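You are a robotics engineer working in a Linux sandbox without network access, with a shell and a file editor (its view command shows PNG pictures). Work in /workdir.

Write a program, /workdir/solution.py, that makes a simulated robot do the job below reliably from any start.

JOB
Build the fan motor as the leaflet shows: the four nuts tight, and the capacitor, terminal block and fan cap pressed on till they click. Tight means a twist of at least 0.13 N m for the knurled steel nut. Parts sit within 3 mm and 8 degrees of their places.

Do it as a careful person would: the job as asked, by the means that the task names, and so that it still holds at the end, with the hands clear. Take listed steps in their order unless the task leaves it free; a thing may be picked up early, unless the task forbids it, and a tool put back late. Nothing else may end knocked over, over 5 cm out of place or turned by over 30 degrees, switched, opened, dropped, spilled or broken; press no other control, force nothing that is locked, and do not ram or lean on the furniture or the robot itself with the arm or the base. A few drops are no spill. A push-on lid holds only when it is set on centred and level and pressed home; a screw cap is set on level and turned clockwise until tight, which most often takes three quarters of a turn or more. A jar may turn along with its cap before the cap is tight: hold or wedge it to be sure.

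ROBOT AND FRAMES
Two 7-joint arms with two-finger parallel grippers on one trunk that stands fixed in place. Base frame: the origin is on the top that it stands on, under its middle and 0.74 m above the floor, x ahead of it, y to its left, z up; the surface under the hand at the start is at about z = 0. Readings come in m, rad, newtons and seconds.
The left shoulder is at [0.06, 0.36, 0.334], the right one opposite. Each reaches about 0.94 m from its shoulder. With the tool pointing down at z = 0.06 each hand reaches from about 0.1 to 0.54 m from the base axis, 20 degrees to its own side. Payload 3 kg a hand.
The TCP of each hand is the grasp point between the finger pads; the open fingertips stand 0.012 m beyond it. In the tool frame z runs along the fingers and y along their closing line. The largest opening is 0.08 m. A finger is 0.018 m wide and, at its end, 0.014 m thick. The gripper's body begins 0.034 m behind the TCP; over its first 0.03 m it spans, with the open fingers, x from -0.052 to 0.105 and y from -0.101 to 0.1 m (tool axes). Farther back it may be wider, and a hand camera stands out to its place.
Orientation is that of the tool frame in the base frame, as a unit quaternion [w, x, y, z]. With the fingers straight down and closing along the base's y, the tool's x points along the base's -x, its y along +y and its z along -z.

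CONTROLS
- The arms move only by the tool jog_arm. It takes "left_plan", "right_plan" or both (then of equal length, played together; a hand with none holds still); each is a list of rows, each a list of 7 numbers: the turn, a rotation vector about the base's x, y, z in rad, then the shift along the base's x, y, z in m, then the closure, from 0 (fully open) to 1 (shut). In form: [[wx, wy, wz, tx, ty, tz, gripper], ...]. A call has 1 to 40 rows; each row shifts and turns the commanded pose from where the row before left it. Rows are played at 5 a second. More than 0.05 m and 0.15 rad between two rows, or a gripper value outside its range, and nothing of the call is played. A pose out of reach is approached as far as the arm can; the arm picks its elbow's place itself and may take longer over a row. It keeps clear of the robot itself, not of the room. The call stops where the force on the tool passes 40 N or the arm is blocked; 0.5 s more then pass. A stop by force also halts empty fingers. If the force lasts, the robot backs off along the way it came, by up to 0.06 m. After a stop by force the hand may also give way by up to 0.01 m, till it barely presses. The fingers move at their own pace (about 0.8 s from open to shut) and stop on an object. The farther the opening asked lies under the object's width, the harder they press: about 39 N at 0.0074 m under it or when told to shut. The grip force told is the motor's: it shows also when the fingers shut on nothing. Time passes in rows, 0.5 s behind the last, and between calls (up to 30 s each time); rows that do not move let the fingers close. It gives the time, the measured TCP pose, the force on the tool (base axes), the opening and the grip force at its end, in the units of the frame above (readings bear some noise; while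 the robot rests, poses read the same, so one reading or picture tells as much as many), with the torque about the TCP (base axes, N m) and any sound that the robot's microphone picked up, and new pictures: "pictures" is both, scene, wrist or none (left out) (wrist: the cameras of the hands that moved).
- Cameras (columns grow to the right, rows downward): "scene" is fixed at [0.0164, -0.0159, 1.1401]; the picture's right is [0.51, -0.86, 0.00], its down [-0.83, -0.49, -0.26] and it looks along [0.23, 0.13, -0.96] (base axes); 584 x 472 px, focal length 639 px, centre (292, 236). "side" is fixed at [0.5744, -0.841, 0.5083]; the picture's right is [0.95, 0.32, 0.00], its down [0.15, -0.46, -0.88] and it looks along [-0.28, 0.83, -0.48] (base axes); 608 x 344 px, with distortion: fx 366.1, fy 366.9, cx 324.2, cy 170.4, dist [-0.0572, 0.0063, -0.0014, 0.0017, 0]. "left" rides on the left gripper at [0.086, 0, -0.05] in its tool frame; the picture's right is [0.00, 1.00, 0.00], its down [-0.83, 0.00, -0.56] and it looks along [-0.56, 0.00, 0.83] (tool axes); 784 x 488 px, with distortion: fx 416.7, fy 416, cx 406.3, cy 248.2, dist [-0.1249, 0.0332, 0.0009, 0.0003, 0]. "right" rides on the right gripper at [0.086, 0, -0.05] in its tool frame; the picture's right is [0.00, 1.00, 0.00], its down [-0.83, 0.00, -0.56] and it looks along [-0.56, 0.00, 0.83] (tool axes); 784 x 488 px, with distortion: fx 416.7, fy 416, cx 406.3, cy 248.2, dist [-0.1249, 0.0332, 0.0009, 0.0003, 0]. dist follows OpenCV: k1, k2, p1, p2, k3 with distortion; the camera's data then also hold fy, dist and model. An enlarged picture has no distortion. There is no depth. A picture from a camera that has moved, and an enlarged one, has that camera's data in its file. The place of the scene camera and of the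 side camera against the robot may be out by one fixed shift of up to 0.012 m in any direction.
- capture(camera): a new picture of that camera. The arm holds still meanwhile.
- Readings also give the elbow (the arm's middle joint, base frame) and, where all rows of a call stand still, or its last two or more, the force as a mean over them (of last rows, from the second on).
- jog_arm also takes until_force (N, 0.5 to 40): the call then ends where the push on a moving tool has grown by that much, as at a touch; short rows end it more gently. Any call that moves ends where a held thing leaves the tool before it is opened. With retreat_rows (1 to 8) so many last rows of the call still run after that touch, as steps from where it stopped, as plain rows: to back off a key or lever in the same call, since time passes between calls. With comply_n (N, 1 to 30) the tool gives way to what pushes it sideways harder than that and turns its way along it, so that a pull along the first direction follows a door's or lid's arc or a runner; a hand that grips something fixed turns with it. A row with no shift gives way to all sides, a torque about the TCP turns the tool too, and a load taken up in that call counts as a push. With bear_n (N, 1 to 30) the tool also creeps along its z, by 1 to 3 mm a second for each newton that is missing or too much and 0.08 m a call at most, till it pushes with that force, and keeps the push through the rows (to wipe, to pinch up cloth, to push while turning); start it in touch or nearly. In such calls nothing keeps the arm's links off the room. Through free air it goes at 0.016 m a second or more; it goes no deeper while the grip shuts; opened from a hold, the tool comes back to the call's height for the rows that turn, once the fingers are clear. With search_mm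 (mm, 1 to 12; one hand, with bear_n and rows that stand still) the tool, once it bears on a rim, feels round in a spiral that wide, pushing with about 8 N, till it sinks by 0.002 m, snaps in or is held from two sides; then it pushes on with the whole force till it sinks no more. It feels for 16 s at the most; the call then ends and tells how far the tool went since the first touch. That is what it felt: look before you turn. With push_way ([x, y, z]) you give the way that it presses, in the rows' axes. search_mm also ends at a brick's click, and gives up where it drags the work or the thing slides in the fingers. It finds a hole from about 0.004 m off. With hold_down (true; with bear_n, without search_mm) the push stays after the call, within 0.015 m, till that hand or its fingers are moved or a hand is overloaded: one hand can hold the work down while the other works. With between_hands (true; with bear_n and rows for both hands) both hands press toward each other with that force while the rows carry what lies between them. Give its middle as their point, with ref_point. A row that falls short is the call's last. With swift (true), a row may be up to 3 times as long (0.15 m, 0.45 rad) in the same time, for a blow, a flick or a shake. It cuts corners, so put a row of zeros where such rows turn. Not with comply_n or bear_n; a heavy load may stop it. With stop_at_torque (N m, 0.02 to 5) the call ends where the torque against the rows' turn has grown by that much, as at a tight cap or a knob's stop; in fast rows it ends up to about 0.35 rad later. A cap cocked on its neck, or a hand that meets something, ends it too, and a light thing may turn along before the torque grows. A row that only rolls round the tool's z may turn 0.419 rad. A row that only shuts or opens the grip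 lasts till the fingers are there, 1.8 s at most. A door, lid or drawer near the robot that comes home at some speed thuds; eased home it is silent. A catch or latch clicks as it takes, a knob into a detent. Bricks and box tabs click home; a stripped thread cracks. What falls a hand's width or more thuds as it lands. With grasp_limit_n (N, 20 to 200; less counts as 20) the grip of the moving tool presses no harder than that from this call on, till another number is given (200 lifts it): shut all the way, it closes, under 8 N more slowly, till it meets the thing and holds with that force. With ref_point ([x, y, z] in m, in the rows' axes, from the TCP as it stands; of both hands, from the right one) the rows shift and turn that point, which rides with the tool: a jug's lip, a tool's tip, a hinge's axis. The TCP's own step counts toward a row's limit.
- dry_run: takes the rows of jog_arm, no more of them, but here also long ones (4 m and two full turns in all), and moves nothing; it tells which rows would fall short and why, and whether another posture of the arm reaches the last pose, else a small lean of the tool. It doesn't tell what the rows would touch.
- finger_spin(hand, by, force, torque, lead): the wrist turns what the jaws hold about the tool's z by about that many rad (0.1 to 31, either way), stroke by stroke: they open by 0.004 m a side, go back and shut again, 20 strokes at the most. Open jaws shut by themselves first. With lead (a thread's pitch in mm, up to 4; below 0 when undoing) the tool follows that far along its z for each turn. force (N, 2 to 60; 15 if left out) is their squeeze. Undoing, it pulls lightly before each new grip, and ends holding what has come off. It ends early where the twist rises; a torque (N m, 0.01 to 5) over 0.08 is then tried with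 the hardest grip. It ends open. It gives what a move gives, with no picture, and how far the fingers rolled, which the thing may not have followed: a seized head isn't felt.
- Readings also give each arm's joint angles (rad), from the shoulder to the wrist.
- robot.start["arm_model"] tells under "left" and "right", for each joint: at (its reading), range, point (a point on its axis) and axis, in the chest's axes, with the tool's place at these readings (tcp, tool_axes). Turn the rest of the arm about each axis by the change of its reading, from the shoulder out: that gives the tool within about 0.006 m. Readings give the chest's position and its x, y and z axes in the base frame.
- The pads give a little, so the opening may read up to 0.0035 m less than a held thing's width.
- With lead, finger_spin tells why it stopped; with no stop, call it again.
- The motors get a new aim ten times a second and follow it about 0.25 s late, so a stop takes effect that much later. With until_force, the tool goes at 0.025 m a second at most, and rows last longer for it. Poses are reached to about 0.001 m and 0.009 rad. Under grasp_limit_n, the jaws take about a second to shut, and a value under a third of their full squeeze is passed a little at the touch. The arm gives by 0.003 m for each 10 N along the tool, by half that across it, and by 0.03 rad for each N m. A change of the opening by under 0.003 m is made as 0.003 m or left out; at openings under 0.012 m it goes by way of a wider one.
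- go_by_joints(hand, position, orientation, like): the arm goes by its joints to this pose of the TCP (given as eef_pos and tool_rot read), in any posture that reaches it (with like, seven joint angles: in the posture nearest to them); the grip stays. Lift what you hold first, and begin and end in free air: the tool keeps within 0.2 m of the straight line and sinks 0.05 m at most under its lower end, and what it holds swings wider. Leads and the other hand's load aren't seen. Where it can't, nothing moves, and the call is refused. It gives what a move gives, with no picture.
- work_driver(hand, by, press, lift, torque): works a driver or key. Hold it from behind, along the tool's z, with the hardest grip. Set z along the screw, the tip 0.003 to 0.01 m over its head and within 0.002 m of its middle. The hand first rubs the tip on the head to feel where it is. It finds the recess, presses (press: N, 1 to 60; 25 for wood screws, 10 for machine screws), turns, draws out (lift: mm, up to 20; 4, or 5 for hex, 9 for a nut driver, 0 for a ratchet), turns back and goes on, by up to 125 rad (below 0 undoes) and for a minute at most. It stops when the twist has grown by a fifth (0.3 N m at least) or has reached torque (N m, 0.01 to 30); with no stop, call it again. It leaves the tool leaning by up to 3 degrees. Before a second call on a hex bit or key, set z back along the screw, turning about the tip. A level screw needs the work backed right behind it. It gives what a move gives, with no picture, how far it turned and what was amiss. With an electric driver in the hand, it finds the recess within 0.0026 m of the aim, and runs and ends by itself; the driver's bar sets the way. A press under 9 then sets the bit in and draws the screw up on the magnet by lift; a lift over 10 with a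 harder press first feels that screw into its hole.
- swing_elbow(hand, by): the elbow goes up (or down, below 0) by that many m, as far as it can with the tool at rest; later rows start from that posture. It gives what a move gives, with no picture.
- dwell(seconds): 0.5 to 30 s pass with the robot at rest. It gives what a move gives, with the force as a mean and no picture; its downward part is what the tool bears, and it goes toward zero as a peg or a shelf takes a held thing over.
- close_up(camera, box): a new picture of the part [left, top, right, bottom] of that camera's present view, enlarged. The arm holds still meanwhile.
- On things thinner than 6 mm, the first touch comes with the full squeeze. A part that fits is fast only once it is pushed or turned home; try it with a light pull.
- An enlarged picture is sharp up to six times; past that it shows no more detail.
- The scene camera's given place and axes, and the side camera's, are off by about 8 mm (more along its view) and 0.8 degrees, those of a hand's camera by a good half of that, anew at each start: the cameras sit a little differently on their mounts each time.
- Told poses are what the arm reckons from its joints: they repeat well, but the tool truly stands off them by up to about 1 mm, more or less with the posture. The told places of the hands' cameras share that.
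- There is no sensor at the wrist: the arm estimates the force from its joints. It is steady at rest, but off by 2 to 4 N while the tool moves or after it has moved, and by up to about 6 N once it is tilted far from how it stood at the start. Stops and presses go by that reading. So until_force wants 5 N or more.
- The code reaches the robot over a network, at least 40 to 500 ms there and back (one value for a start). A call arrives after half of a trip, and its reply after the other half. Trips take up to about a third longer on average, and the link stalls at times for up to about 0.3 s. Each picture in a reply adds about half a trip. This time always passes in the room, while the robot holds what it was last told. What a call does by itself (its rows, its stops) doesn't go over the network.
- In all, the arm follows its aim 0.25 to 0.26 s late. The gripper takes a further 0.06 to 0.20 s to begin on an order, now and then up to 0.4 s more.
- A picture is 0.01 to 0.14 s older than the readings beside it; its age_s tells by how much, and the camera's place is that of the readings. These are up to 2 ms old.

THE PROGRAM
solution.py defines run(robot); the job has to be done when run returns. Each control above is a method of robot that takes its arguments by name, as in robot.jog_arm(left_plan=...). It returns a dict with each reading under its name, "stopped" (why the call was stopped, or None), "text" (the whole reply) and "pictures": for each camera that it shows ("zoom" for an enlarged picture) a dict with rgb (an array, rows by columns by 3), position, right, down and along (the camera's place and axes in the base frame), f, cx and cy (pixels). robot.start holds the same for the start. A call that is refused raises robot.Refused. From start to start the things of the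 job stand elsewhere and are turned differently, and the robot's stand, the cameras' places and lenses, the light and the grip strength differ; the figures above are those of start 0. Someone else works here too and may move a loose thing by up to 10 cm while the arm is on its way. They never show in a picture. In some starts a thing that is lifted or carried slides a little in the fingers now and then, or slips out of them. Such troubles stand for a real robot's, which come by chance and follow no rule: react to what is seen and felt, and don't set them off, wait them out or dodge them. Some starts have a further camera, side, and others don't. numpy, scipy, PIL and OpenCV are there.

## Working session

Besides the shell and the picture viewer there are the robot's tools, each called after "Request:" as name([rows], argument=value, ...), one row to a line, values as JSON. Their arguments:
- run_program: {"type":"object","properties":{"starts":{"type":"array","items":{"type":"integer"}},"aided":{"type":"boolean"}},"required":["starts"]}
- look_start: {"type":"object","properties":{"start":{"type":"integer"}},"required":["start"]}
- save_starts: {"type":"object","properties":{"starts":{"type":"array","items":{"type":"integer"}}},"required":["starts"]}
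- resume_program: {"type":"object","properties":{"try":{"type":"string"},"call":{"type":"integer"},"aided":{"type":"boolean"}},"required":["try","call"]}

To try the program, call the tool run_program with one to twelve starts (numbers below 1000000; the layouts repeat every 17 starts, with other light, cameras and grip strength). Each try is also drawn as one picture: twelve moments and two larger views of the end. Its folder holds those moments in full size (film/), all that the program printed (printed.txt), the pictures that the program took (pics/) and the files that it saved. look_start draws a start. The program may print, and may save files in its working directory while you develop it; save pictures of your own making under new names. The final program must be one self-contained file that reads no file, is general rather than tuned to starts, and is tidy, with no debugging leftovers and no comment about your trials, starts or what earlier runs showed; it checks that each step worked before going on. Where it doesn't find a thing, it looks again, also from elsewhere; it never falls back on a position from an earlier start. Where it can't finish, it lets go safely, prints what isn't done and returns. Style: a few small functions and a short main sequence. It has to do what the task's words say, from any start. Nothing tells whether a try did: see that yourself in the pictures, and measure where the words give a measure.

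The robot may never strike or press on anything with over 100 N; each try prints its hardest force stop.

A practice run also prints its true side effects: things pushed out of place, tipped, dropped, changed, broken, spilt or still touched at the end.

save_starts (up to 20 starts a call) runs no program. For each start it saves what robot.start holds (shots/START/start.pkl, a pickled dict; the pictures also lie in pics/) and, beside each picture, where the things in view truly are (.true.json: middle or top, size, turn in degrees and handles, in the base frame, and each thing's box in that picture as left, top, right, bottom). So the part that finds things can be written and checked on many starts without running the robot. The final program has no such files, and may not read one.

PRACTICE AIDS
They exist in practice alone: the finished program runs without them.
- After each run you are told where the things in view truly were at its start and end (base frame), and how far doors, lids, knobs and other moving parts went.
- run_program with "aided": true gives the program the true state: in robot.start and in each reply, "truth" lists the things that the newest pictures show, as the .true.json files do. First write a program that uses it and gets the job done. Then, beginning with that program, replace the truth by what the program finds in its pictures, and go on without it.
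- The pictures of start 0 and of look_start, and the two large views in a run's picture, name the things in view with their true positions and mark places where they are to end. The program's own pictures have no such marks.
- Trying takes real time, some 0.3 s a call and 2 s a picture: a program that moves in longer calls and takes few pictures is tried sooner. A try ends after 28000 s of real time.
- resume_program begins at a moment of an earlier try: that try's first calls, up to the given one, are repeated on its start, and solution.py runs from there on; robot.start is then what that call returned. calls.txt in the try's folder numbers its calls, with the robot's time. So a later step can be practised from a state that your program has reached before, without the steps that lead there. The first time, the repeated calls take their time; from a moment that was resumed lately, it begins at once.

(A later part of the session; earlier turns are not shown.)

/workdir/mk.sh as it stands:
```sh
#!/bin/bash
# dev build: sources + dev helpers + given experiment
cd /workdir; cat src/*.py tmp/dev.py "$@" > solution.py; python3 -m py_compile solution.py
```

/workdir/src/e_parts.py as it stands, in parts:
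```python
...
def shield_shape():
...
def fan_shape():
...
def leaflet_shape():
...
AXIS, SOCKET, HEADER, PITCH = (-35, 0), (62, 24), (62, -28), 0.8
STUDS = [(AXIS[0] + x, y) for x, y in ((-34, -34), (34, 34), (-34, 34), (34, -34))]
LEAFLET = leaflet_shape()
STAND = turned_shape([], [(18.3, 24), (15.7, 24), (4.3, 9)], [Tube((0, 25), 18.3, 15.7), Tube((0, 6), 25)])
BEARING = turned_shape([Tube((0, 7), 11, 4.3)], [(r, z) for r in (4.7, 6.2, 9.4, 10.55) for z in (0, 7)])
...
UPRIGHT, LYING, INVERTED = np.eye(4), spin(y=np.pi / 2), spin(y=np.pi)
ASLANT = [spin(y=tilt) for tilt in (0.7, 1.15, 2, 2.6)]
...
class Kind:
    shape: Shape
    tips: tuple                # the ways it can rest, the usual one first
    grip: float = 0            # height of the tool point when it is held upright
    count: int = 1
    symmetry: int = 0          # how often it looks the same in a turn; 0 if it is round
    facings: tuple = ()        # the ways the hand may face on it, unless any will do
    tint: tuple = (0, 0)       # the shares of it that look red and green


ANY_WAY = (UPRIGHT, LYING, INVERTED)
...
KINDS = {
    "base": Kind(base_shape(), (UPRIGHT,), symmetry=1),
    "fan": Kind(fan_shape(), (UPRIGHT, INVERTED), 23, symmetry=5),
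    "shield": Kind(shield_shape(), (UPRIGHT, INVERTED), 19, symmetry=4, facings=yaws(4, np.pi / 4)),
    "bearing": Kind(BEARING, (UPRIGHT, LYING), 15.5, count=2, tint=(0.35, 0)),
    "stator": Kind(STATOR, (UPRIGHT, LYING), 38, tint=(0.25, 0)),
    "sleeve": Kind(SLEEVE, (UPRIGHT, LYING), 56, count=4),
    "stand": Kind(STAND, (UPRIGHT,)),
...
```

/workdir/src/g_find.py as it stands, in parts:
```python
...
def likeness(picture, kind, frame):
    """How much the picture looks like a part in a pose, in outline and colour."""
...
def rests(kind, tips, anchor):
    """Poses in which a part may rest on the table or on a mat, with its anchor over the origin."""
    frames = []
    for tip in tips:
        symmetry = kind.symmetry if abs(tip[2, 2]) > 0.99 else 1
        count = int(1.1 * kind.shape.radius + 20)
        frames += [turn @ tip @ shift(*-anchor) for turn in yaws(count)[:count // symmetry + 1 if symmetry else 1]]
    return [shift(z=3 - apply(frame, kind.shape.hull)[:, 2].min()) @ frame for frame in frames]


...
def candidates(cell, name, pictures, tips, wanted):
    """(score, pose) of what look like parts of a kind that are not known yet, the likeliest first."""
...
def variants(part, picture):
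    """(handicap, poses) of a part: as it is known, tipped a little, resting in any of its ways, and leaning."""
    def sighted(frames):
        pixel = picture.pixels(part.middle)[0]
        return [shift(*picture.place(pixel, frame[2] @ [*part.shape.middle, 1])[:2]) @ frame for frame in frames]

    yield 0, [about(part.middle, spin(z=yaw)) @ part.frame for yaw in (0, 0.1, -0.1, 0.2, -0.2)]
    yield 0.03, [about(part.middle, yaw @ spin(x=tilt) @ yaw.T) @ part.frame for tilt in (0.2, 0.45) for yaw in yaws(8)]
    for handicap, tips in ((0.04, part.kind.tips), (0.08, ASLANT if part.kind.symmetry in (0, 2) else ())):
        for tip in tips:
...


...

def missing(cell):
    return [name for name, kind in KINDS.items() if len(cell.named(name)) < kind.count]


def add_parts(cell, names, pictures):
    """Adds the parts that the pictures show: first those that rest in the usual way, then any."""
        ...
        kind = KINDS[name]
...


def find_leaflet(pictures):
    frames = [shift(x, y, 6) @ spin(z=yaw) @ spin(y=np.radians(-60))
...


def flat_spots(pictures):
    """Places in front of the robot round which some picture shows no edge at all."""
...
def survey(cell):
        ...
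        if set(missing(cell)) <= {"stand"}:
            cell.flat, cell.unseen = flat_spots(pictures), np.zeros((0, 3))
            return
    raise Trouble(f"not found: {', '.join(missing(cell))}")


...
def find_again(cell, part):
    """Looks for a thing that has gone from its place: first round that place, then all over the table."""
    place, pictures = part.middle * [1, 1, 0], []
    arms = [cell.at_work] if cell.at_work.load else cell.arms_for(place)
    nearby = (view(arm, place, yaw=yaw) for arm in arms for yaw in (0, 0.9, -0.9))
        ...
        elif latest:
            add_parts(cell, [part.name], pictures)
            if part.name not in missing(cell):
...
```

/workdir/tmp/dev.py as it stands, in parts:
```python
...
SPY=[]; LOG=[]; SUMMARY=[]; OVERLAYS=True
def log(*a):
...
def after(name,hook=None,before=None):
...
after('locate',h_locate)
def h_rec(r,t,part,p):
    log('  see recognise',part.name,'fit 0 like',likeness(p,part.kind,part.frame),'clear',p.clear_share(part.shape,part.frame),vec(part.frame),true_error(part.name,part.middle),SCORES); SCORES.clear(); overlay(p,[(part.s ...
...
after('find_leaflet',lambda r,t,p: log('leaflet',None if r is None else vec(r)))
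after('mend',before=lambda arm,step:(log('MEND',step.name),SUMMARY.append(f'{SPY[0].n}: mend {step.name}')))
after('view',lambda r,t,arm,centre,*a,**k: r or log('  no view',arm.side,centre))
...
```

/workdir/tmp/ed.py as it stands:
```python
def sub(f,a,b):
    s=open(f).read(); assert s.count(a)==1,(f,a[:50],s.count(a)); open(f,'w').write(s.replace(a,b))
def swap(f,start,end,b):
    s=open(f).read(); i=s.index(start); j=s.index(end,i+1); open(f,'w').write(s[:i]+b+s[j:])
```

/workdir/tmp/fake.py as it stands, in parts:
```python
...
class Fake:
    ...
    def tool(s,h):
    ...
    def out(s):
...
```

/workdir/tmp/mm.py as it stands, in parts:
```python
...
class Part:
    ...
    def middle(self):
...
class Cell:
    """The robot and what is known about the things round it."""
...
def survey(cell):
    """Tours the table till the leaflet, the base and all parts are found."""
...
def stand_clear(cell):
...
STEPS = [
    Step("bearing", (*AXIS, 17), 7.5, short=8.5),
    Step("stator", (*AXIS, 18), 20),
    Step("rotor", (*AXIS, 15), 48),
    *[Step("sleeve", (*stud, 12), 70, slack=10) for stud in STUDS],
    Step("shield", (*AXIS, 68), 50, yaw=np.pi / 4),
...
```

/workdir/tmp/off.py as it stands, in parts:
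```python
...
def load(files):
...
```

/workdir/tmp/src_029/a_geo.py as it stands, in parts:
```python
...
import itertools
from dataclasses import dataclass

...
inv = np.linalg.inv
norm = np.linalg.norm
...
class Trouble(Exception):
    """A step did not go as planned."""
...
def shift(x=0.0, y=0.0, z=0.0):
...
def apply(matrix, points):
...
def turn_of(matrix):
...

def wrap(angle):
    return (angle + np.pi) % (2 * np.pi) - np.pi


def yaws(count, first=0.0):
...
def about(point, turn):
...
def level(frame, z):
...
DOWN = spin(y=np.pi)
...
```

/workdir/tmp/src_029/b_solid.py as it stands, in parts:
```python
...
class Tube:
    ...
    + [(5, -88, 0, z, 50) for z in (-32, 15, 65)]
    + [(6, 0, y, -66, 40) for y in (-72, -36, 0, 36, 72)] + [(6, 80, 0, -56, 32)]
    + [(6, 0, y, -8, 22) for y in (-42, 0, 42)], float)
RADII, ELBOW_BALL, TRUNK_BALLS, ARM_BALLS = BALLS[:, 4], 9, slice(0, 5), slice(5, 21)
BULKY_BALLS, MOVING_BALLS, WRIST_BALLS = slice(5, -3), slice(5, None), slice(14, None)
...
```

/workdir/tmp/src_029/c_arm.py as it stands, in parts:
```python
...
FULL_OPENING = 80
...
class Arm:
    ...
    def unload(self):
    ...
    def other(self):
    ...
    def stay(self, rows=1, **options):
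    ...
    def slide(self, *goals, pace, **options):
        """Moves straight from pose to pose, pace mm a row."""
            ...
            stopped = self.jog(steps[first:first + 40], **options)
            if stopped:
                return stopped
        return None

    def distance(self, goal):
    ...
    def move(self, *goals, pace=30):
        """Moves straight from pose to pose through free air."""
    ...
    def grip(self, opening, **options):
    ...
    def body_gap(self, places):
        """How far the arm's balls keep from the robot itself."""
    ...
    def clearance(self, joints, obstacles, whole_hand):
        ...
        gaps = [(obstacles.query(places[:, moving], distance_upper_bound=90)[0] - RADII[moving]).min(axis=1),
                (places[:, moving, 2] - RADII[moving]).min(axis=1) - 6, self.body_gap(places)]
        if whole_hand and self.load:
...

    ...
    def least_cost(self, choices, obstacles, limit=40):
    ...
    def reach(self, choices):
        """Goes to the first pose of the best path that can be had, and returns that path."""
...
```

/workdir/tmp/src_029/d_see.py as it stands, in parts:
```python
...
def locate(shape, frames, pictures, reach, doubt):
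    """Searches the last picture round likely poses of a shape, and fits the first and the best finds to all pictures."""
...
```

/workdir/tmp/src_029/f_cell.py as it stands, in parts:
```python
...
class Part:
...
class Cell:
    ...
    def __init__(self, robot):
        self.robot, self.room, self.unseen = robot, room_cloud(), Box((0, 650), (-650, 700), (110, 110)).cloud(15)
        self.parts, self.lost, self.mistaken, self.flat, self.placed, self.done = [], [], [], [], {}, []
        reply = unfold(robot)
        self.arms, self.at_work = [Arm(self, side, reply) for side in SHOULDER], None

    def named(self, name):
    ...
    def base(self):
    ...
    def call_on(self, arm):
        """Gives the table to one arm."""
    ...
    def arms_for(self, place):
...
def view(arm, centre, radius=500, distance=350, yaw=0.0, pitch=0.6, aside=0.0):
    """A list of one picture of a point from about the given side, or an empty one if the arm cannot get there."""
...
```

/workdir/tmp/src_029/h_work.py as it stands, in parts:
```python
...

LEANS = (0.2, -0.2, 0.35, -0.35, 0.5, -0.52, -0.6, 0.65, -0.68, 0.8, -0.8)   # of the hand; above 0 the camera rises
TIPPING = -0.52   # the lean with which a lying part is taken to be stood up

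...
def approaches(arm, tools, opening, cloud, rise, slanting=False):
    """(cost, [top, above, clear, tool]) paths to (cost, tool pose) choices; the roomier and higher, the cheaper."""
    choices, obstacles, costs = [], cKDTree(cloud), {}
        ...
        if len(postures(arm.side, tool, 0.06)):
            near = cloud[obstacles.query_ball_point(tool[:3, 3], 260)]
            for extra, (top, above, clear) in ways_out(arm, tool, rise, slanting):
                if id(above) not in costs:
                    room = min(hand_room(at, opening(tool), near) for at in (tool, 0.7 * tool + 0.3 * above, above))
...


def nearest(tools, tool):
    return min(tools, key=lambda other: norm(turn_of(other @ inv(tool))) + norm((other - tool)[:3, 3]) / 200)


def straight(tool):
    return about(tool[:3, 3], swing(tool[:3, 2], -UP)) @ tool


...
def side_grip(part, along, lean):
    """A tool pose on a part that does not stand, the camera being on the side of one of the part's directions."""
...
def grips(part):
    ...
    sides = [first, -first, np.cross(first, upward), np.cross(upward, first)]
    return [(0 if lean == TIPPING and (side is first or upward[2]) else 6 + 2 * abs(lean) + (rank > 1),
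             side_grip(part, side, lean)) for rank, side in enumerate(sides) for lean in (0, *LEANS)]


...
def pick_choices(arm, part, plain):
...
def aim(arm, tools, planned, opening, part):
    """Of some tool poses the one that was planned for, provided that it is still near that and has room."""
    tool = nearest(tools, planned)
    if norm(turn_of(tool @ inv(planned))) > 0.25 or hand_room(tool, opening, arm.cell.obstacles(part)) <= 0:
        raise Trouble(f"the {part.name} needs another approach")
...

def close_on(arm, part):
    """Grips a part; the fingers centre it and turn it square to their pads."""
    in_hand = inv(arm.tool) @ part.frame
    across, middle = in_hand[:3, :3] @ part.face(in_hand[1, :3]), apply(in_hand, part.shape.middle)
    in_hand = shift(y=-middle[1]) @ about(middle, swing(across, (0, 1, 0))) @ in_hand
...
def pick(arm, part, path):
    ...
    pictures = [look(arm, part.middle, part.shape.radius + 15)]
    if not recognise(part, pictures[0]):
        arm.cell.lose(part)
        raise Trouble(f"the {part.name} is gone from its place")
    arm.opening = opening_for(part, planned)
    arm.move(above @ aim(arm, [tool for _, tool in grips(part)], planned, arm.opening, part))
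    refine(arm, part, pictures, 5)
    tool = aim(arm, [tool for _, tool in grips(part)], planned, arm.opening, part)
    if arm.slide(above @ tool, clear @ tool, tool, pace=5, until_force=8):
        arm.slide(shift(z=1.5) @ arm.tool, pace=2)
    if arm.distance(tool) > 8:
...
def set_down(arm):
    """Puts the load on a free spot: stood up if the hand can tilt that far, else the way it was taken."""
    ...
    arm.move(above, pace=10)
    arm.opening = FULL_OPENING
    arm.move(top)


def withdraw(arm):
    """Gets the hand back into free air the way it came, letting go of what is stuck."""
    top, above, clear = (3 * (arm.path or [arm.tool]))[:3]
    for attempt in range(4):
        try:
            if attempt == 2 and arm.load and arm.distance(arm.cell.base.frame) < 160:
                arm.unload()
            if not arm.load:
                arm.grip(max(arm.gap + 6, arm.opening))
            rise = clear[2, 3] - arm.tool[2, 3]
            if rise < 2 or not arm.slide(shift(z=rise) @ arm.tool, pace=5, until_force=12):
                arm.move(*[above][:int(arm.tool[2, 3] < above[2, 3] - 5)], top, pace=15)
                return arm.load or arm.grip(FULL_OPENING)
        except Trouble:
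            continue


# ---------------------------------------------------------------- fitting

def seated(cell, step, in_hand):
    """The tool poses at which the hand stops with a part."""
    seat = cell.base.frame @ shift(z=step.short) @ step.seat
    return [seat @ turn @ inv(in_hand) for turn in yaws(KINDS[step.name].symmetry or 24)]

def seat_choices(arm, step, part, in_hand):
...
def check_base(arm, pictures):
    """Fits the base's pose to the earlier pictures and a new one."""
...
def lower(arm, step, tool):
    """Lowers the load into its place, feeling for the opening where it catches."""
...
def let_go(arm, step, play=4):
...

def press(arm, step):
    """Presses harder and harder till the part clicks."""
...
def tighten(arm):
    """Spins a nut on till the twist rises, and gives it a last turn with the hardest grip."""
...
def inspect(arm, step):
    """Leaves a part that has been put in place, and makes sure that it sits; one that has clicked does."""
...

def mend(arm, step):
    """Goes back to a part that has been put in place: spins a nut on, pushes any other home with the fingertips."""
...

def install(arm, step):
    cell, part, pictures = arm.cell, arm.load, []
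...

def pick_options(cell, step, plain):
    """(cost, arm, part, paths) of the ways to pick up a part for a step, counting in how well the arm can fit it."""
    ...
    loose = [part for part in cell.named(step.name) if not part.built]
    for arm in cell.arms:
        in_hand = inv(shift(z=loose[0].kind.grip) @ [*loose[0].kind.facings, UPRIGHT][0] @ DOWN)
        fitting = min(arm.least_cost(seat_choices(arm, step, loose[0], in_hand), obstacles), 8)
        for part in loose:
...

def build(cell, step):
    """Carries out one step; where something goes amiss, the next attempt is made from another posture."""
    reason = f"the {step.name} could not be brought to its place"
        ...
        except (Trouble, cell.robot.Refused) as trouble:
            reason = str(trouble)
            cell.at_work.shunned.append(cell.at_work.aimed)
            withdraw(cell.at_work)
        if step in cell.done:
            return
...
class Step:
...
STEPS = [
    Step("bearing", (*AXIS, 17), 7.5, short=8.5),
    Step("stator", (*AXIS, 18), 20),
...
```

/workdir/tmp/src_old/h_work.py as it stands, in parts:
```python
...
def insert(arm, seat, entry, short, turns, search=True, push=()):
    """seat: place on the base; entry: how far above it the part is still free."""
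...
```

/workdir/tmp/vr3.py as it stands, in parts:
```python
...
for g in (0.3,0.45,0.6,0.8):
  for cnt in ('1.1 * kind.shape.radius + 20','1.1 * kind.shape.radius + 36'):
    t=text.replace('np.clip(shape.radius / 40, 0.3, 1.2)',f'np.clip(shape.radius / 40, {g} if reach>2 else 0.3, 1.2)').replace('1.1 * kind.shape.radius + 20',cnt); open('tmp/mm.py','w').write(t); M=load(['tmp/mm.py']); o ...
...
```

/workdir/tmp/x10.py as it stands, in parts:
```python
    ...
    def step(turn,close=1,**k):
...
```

```bash
cd /workdir && cat > tmp/e31.py <<'EOF'
import sys; sys.path.insert(0,'tmp')
from ed import *
A,B,C,D,E,F,G,H=['src/'+f for f in 'a_geo.py b_solid.py c_arm.py d_see.py e_parts.py f_cell.py g_find.py h_work.py'.split()]
sub(A,'from dataclasses import dataclass','from dataclasses import dataclass, replace')
sub(A,'''def wrap(angle):''','''def apart(first, second, unit):
    """The angle between two poses plus their distance in the given unit."""
    return norm(turn_of(first @ inv(second))) + norm((first - second)[:3, 3]) / unit


def wrap(angle):''')
sub(B,'''[(6, 0, y, -66, 40) for y in (-72, -36, 0, 36, 72)] + [(6, 80, 0, -56, 32)]
''','''[(6, 0, y, -66, 40) for y in (-72, -36, 0, 36, 72)]
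    + [(6, 90, 0, -64, 21), (6, 58, 0, -80, 24), (6, -32, 0, -48, 34)]
''')
sub(C,'''.min(axis=1) - 6, self.body_gap(places)]''','''.min(axis=1) - 6, self.body_gap(places) - 8 * whole_hand]''')
sub(C,'''            if stopped:
                raise Trouble(stopped)
            if self.distance(goals[-1]) < 4:''','''            if stopped and (self.load or "left the tool" not in stopped):
                raise Trouble(stopped)
            if self.distance(goals[-1]) < 4:''')
sub(E,'''    tint: tuple = (0, 0)       # the shares of it that look red and green
''','''    tint: tuple = (0, 0)       # the shares of it that look red and green
    reversible: bool = False   # either end may go first; such parts are laid out on pegs
''')
sub(E,'Kind(fan_shape(), (UPRIGHT, INVERTED), 23','Kind(fan_shape(), (UPRIGHT,), 23')
sub(E,'Kind(shield_shape(), (UPRIGHT, INVERTED), 19','Kind(shield_shape(), (UPRIGHT,), 19')
sub(E,'count=2, tint=(0.35, 0))','count=2, tint=(0.35, 0), reversible=True)')
sub(E,'56, count=4)','56, count=4, reversible=True)')
sub(F,'''        self.parts, self.lost, self.mistaken, self.flat, self.placed, self.done = [], [], [], [], {}, []
''','''        self.parts, self.lost, self.mistaken, self.flat = [], [], [], []
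        self.failed, self.placed, self.done = [], {}, []
''')
sub(G,'1.1 * kind.shape.radius + 20','1.1 * kind.shape.radius + 36')
swap(G,'    for handicap, tips in ((0.04','def missing(cell)','''    aslant = ASLANT[:2 * len(part.kind.tips) - 2]
    for handicap, tip in [(0.04, tip) for tip in part.kind.tips] + [(0.08, tip) for tip in aslant]:
        frames = sighted(rests(part.kind, [tip], part.shape.middle))
        yield from ((handicap, frames[first:first + 12]) for first in range(0, len(frames), 12))


def recognise(part, picture, least):
    """Finds a part in an enlarged picture of its place, and tells whether it scores at least so much there."""
    best, best_frame = 0, None
    for handicap, frames in variants(part, picture):
        frame, score = locate(part.shape, frames, [picture], 12, (3, 3, 3, 0.15, 0.15, 0.15))
        score += likeness(picture, part.kind, frame) - handicap
        best, best_frame = (score, frame) if score > best else (best, best_frame)
        if best > 1.55:
            break
    if best > least:
        part.frame = best_frame
    return best > least


def confirmed(cell, part):
    """Whether one of a few closer looks bears a find out."""
    pictures = (picture for arm in cell.arms_for(part.middle) for yaw, pitch in ((0, 0.15), (1.1, 0.4), (-1.1, 0.4))
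                for picture in view(arm, part.middle, part.shape.radius + 15, 270, yaw, pitch))
    if any(recognise(part, picture, 1.0) for picture in itertools.islice(pictures, 3)):
        return True
    cell.mistaken.append((part.name, part.middle))
    return False


def is_new(cell, part):
    return all(other.built or norm((other.middle - part.middle)[:2]) > 12 for other in cell.named(part.name))


''')
swap(G,'def add_parts(','def find_leaflet','''def add_parts(cell, names, pictures, sure=0.62):
    """Adds the parts that the pictures show: first those that rest in the usual way, then any."""
    for usual, name in itertools.product((True, False), names):
        kind = KINDS[name]
        wanted, tips = kind.count - len(cell.named(name)), kind.tips[:1] if usual else kind.tips[1:]
        for score, frame in candidates(cell, name, pictures, tips, wanted)[:wanted + 1] if wanted and tips else ():
            part = Part(name, frame)
            if name in missing(cell) and (score > sure or part.built or confirmed(cell, part)) and is_new(cell, part):
                cell.parts.append(part)
                for picture in pictures:
                    picture.screens.append((part.frame, kind.shape.solids))


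''')
sub(G,'''            cell.flat, cell.unseen = flat_spots(pictures), np.zeros((0, 3))
''','''            pegs = [apply(level(part.frame, 0), PEG) for part in cell.parts if part.kind.reversible]
            cell.flat, cell.unseen = flat_spots(pictures), np.vstack(pegs)
''')
sub(E,'LEAFLET = leaflet_shape()\n','LEAFLET, PEG = leaflet_shape(), Tube((0, 22), 2.5).cloud(4)\n')
sub(G,'''    place, pictures = part.middle * [1, 1, 0], []
''','''    place, pictures, cell.mistaken = part.middle * [1, 1, 0], [], []
''')
sub(G,'add_parts(cell, [part.name], pictures)','add_parts(cell, [part.name], pictures, sure=np.inf)')
sub(H,'LEANS = (0.2, -0.2, 0.35, -0.35, 0.5, -0.52, -0.6, 0.65, -0.68, 0.8, -0.8)   # of the hand; above 0 the camera rises\n',
 '# How far the hand may lean when it takes a part; above 0 the camera rises.\nLEANS = (0.2, -0.2, 0.35, -0.35, 0.5, -0.52, -0.6, 0.65, -0.68, 0.8, -0.8, 0.9, 0.97)\n')
sub(H,'''            near = cloud[obstacles.query_ball_point(tool[:3, 3], 260)]
''','''            near = cloud[obstacles.query_ball_point(tool[:3, 3], 260)]
            cost += sum(4 * np.exp(-16 * apart(tool, other, 60) ** 2) for other in arm.cell.failed)
''')
sub(H,'''    """(cost, [top, above, clear, tool]) paths to (cost, tool pose) choices; the roomier and higher, the cheaper."""''',
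'''    """(cost, [top, above, clear, tool]) paths to (cost, tool pose) choices; roomy, high and untried ones are cheap."""''')
swap(H,'def nearest(tools, tool)','def straight(','')
sub(H,'    tool = nearest(tools, planned)\n','    tool = min(tools, key=lambda other: apart(other, planned, 200))\n')
sub(H,'''    return [(0 if lean == TIPPING and (side is first or upward[2]) else 6 + 2 * abs(lean) + (rank > 1),
             side_grip(part, side, lean)) for rank, side in enumerate(sides) for lean in (0, *LEANS)]''',
'''    good_sides = 4 if upward[2] else 1 + part.kind.reversible
    return [(0 if lean == TIPPING and rank < good_sides else 6 + 2 * abs(lean) + (rank > 1), side_grip(part, side, lean))
            for rank, side in enumerate(sides) for lean in (0, *LEANS)]''')
sub(H,'''    in_hand = inv(arm.tool) @ part.frame
    across, middle''','''    if part.kind.reversible and part.frame[:3, 2] @ arm.tool[:3, 2] > 0:
        part.frame = part.frame @ about(part.shape.middle, INVERTED)
    in_hand = inv(arm.tool) @ part.frame
    across, middle''')
sub(H,'if not recognise(part, pictures[0]):','if not recognise(part, pictures[0], 0.9):')
swap(H,'def withdraw(arm)','# ---------------------------------------------------------------- fitting','''def withdraw(arm):
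    """Gets the hand back into free air the way it came, letting go of what is stuck."""
    top, above, clear = (stop[:3, 3] for stop in (3 * (arm.path or [arm.tool]))[:3])
    for attempt in range(4):
        try:
            if attempt == 2 and arm.load and arm.distance(arm.cell.base.frame) < 160:
                arm.unload()
            if not arm.load:
                arm.grip(max(arm.gap + 6, arm.opening))
            rise = clear[2] - arm.tool[2, 3]
            if rise < 2 or not arm.slide(shift(z=rise) @ arm.tool, pace=5, until_force=12):
                stops = [above, top] if arm.tool[2, 3] < above[2] - 5 else [top]
                arm.move(*[shift(*stop - arm.tool[:3, 3]) @ arm.tool for stop in stops], pace=15)
                return arm.load or arm.grip(FULL_OPENING)
        except Trouble:
            continue


def rise_clear(arm):
    arm.move(shift(z=max(arm.path[0][2, 3] - arm.tool[2, 3], 10)) @ arm.tool, pace=15)


''')
sub(H,'''def press(arm, step):''','''def drop(arm, step):
    """Lets a part fall into a place that is too narrow for the fingers round it, and pushes it home."""
    let_go(arm, step)
    rise_clear(arm)
    mend(arm.cell, step)


def press(arm, step):''')
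sub(H,'''    arm.opening = FULL_OPENING
    arm.move(shift(z=max(arm.path[0][2, 3] - arm.tool[2, 3], 10)) @ arm.tool)
''','''    arm.opening = FULL_OPENING
    rise_clear(arm)
''')
swap(H,'def mend(arm, step)','def install(','''def mend(cell, step):
    """Goes back to a part that has been put in place: spins a nut on, pushes any other home with the fingertips."""
    part, cloud = cell.placed[step], cell.obstacles(cell.placed[step])
    rim = norm(part.shape.cloud[part.shape.cloud[:, 2] == part.shape.height, :2], axis=1).min()
    height, opening = (part.kind.grip, 26) if step.finish is screw else (part.shape.height + 12, 2 * rim + 2)
    tools = [(0, part.frame @ shift(z=height) @ facing @ DOWN) for facing in yaws(24)]
    choices = {arm: approaches(arm, tools, lambda _: opening, cloud, 60) for arm in cell.arms}
    arm = min(cell.arms, key=lambda arm: arm.least_cost(choices[arm], cKDTree(cloud)) - 2 * (arm is cell.at_work))
    cell.call_on(arm)
    _, above, _, planned = arm.reach(choices[arm])
    arm.move(above)
    check_base(arm, [])
    tool, arm.opening = shift(*(part.frame - planned)[:2, 3]) @ planned, opening
    arm.move(shift(z=40) @ tool)
    arm.stay(4)
    lower(arm, replace(step, entry=8, slack=2), tool)
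    if step.finish is screw:
        tighten(arm)


''')
swap(H,'def pick_options(','def build(','''def pick_options(cell, step, parts, plain):
    """(cost, arm, part, paths) of the ways to pick up one of some parts, counting in how well the arm can fit it."""
    options, obstacles, sample = [], cKDTree(cell.obstacles()), Part(step.name, UPRIGHT)
    in_hand = inv(shift(z=sample.kind.grip) @ [*sample.kind.facings, UPRIGHT][0] @ DOWN)
    for arm in cell.arms:
        fitting = min(arm.least_cost(seat_choices(arm, step, sample, in_hand), obstacles), 8)
        for part in parts:
            choices, to_fit = pick_choices(arm, part, plain), part.name == step.name and part.frame[2, 2] > 0.7
            cost = arm.least_cost(choices, obstacles, 5 if plain else 40) + to_fit * fitting
            options.append((cost + 0.4 * (arm is not cell.at_work), arm, part, choices))
    return sorted((option for option in options if option[0] < np.inf), key=lambda option: option[0])


def take_part(cell, step):
    """Picks up a part for a step, with a plain grip if that is easy; failing that, a part that is in its way."""
    def span(part):
        return min(norm((part.middle - other.middle)[:2]) for other in wanted)

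    loose = [part for part in cell.parts if part.kind.grip and not part.built]
    wanted = [part for part in loose if part.name == step.name]
    in_the_way = [[part] for part in sorted(loose, key=span) if 0 < span(part) < 140]
    for parts, plain in itertools.product([wanted] + in_the_way, (True, False)):
        for _, arm, part, choices in pick_options(cell, step, parts, plain):
            try:
                cell.call_on(arm)
                path = arm.reach(choices)
            except OutOfReach:
                continue
            return pick(arm, part, path)
    raise Trouble(f"the {step.name} is out of reach")


def can_fit(arm, step):
    """Whether the load is the part for a step, and is held well for it."""
    part, most_lean = arm.load, 0.22 if step.finish in (screw, press) else 0.85
    return (part.name == step.name and -part.in_hand[2, 2] > np.cos(most_lean) and part.attempts < 3
            and arm.least_cost(seat_choices(arm, step, part, part.in_hand), cKDTree(arm.cell.obstacles())) < np.inf)


def advance(cell, step):
    """Takes a part and fits it; if that cannot be done yet, sets it down to be taken anew."""
    if step in cell.placed:
        mend(cell, step)
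    else:
        if not cell.at_work.load:
            take_part(cell, step)
        if not can_fit(cell.at_work, step):
            return set_down(cell.at_work)
        install(cell.at_work, step)
    inspect(cell.at_work, step)


''')
sub(H,'''    for arm in cell.arms:
        arm.shunned = []
''','''    for amiss in [cell.failed] + [arm.shunned for arm in cell.arms]:
        amiss.clear()
''')
sub(H,'''            reason = str(trouble)
            cell.at_work.shunned.append(cell.at_work.aimed)
            withdraw(cell.at_work)
''','''            reason, arm = str(trouble), cell.at_work
            arm.shunned.append(arm.aimed)
            cell.failed += (arm.path or [])[-1:]
            withdraw(arm)
''')
sub(H,'the next attempt is made from another posture','the next attempt is made another way')
sub(H,'Step("bearing", (*AXIS, 17), 7.5, short=8.5)','Step("bearing", (*AXIS, 17), 7.5, drop, short=8.5)')
sub('tmp/dev.py','def h_rec(r,t,part,p):','def h_rec(r,t,part,p,least):')
sub('tmp/dev.py',"after('mend',before=lambda arm,step:(log('MEND',step.name),SUMMARY.append(f'{SPY[0].n}: mend {step.name}')))",
 "after('mend',before=lambda cell,step:log('MEND',step.name))")
EOF
python3 tmp/e31.py && ./mk.sh && grep -h "left the tool" -r runs/029*/*/log.txt | head -3 | cut -c1-250; ls runs | tail -5; cat tmp/fake.py
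```

```text
029_start47
029_start48
029_start49
029_start50
030_start41
"""kinematics-only stand-in for the robot"""
import pickle,numpy as np,sys
sys.path.insert(0,'/workdir/tmp'); import lay
class Fake:
    class Refused(Exception): pass
    def __init__(s,S,start):
        s.S=S; s.start=pickle.load(open(f'/workdir/shots/{start}/start.pkl','rb')); s.r=dict(s.start); s.r['text']=''
        s.start['truth']=[t for v in lay.layout(start).values() for t in v.values()]
        s.start['truth'].sort(key=lambda t:t['name']!='motor base')
        s.q={h:np.array(s.start[h+'_joint angles']) for h in ('left','right')}; s.n=0; s.hops=0
    def tool(s,h):
        p,R=s.S.link_frames(h,s.q[h])[-1]; T=np.eye(4); T[:3,:3]=R[0]; T[:3,3]=p[0]; return T
    def out(s):
        r=dict(s.r); s.n+=1
        for h in s.q:
            T=s.tool(h); r[h+'_eef_pos']=T[:3,3]/1000; r[h+'_tool_rot']=np.roll(s.S.Rotation.from_matrix(T[:3,:3]).as_quat(),1); r[h+'_joint angles']=s.q[h]
            C=T@s.S.MOUNT; r['pictures']=dict(r['pictures']); r['pictures'][h]=dict(s.start['pictures'][h],position=C[:3,3]/1000,right=C[:3,0],down=C[:3,1],along=C[:3,2])
        return r
    def jog_arm(s,**k):
        for h in s.q:
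            T=s.tool(h)
            for row in k.get(h+'_plan',[]):
                T=T.copy(); T[:3,:3]=s.S.Rotation.from_rotvec(row[:3]).as_matrix()@T[:3,:3]; T[:3,3]+=np.array(row[3:6])*1000
                s.q[h]=s.S.follow(h,s.q[h][None],T)[0][0]; s.r[h+'_finger_gap']=0.08*(1-row[6]) or s.width
        return dict(s.out(),heard='snap' if 'bear_n' in k else '')
    def finger_spin(s,by,**k): return {**s.out(),'fingers rolled':by,'stopped':'twist'}
    def go_by_joints(s,hand,position,orientation,like):
        s.q[hand]=np.array(like); s.hops+=1; return s.out()
    def close_up(s,camera,box):
        r=s.out(); r['pictures']={'zoom':r['pictures'][camera]}; return r

LEAF={}
def leaflet(start):
    T=lay.layout(start); sl=np.array(list(T['distance sleeve'])); return slgrep: runs/029*/*/log.txt: No such file or directory
```

```bash
cd /workdir && python3 - <<'EOF'
import sys; sys.path.insert(0,'tmp')
from ed import *
H='src/h_work.py'
sub(H,'''    arm.move(above)
    check_base(arm, [])
    tool, arm.opening = shift(*(part.frame - planned)[:2, 3]) @ planned, opening
    arm.move(shift(z=40) @ tool)
    arm.stay(4)
''','''    arm.opening = opening
    arm.move(above)
    check_base(arm, [])
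    tool = shift(*(part.frame - planned)[:2, 3]) @ planned
    arm.move(shift(z=30) @ tool)
''')
EOF
./mk.sh; grep -h "left the" runs/029*/log.txt | cut -c1-260 | head -5; export OMP_NUM_THREADS=1; (python3 tmp/f.py 7 > /tmp/f7.txt 2>&1 &  python3 tmp/f.py 10 > /tmp/f10.txt 2>&1; wait); cat /tmp/f7.txt /tmp/f10.txt
```

```text
[184 445s cpu107 w1214]    > jog_arm  stopped in row 4 (right hand): the held thing left the tool; the commanded pose is now the measured one
[90 186s cpu64 w594]    > jog_arm  stopped in row 7 (left hand): the held thing left the tool; the commanded pose is now the measured one
[90 186s cpu64 w594] TROUBLE stopped in row 7 (left hand): the held thing left the tool; the commanded pose is now the measured one in advance take_part pick move
[275 523s cpu139 w1490]    > jog_arm  stopped in row 3 (right hand): the held thing left the tool; the commanded pose is now the measured one
[275 523s cpu139 w1490] TROUBLE stopped in row 3 (right hand): the held thing left the tool; the commanded pose is now the measured one in build advance inspect move
7 The fan motor is built.
calls 600 cpu 137 | 
   hops 142 138s
10 The fan motor is built.
calls 569 cpu 124 | 
   hops 126 124s
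```

```bash
cd /workdir && grep -A12 "STEP 16" /tmp/fake7/log.txt | cut -c1-250; grep -c . /tmp/fake7/log.txt; grep "SET\|set down" /tmp/fake7/log.txt | cut -c1-120; ls shots | tr '\n' ' '; python3 - <<'EOF'
import pickle
for s in (7,41,24):
    try:
        d=pickle.load(open(f'shots/{s}/start.pkl','rb')); print(s,d['left_eef_pos'],d['right_eef_pos'])
    except Exception as e: print(s,e)
EOF
```

```text
[554 0s cpu125 w125] STEP 16 cap
[556 0s cpu132 w133] PICK right cap [ 174.89 -375.7     9.07] top [ 179.61 -376.64  210.  ] tool [  179.61  -376.64    22.28  -213.07 -2163.3   -112.28] slant [0. 0. 0.] [-0.18 -0.43  0.    2.92  0.02  1.62  0.01]
[562 0s cpu132 w133]   gripped cap 15.95 want 15.95 N 0.1 [0. 0. 0.]
[564 0s cpu132 w133] SET right
[568 0s cpu133 w134]   held cap gap 15.95 [  13.95    0.    -15.39  -95.22 -966.78  180.68] change [ 0. -0.  0.  0.  0.  0.]
[573 0s cpu133 w134]   set down [205.   -79.81   5.  ] [0. 0. 1.]
[577 0s cpu136 w137] PICK left cap [205.   -79.81   5.  ] top [205.   -79.81 210.  ] tool [  205.     -79.81    16.   -1202.24 -2902.45     0.  ] slant [0. 0. 0.] [ 1.23 -0.06  0.02  2.5   0.    0.71  0.47]
[583 0s cpu136 w137]   gripped cap 16.0 want 16.0 N 0.1 [0. 0. 0.]
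[585 0s cpu137 w137] INSTALL left cap (-35, 0, 109.5)
[587 0s cpu137 w138]   held cap gap 16.0 [   0.     -0.    -18.      0.      0.   2552.54] change [ 0.  0.  0.  0.  0. -0.]
[590 0s cpu137 w138]   held cap gap 16.0 [   0.     -0.    -18.      0.      0.   2552.54] change [ 0. -0.  0.  0.  0. -0.]
[592 0s cpu137 w138]   lowered [-0. -0. -1.] [0. 0. 0.] [ 0.94  0.27 -0.    2.32  0.    0.55  0.64] ''
[593 0s cpu137 w138]      at [369.63 -61.81 126.5 ] [0. 0. 0.] [0.0, 0.0, 0.0] gap 16.0
216
[296 0s cpu74 w74] SET right
[305 0s cpu75 w76]   set down [205.   -77.34   4.5 ] [0. 0. 1.]
[349 0s cpu91 w91] SET left
[358 0s cpu92 w92]   set down [190.33 119.44   4.5 ] [-0.  0.  1.]
[403 0s cpu100 w100] SET left
[412 0s cpu105 w106]   set down [205.  -75.    5.4] [-0.  1. -0.]
[426 0s cpu106 w106] SET right
[435 0s cpu107 w107]   set down [205.   -85.84   8.64] [0. 0. 1.]
[473 0s cpu110 w111] SET right
[483 0s cpu116 w116]   set down [205.   -81.4   10.41] [-0.98 -0.19 -0.  ]
[495 0s cpu117 w117] SET right
[506 0s cpu117 w118]   set down [205.   -81.59  22.5 ] [-0. -0.  1.]
[564 0s cpu132 w133] SET right
[573 0s cpu133 w134]   set down [205.   -79.81   5.  ] [0. 0. 1.]
0 1 10 11 12 13 14 15 16 2 3 4 5 6 7 8 9 7 [0.4075, 0.0507, 0.3569] [0.3945, -0.3326, 0.3642]
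41 [Errno 2] No such file or directory: 'shots/41/start.pkl'
24 [Errno 2] No such file or directory: 'shots/24/start.pkl'
```

```bash
cd /workdir && cat > tmp/x31.py <<'EOF'

ALL=list(STEPS)
def _run(robot):
    cell=Cell(robot)
    try:
        survey(cell)
        log('FOUND',*[f'{p.name}{p.middle.round()}{p.frame[2,2]:.2f}' for p in cell.parts])
        for step in STEPS[:2]: build(cell,step)
        for p in list(cell.parts):
            odd=(p.name in('nut','cap') and p.frame[2,2]<.7) or (p.name=='cap' and p.middle[0]<220 and abs(p.middle[1])>330)
            if odd:
                step=next(s for s in ALL if s.name==p.name)
                for attempt in range(3):
                    try:
                        _,arm,part,choices=pick_options(cell,step,[p],False)[0]
                        cell.call_on(arm); pick(arm,part,arm.reach(choices)); set_down(arm); print('moved',p.name); break
                    except Trouble as t:
                        arm.shunned.append(arm.aimed); cell.failed+=(arm.path or [])[-1:]; withdraw(arm)
    except Trouble as t: print('stopped',t)
    stand_clear(cell)
EOF
./mk.sh tmp/x31.py
```

```text
(no output)
```

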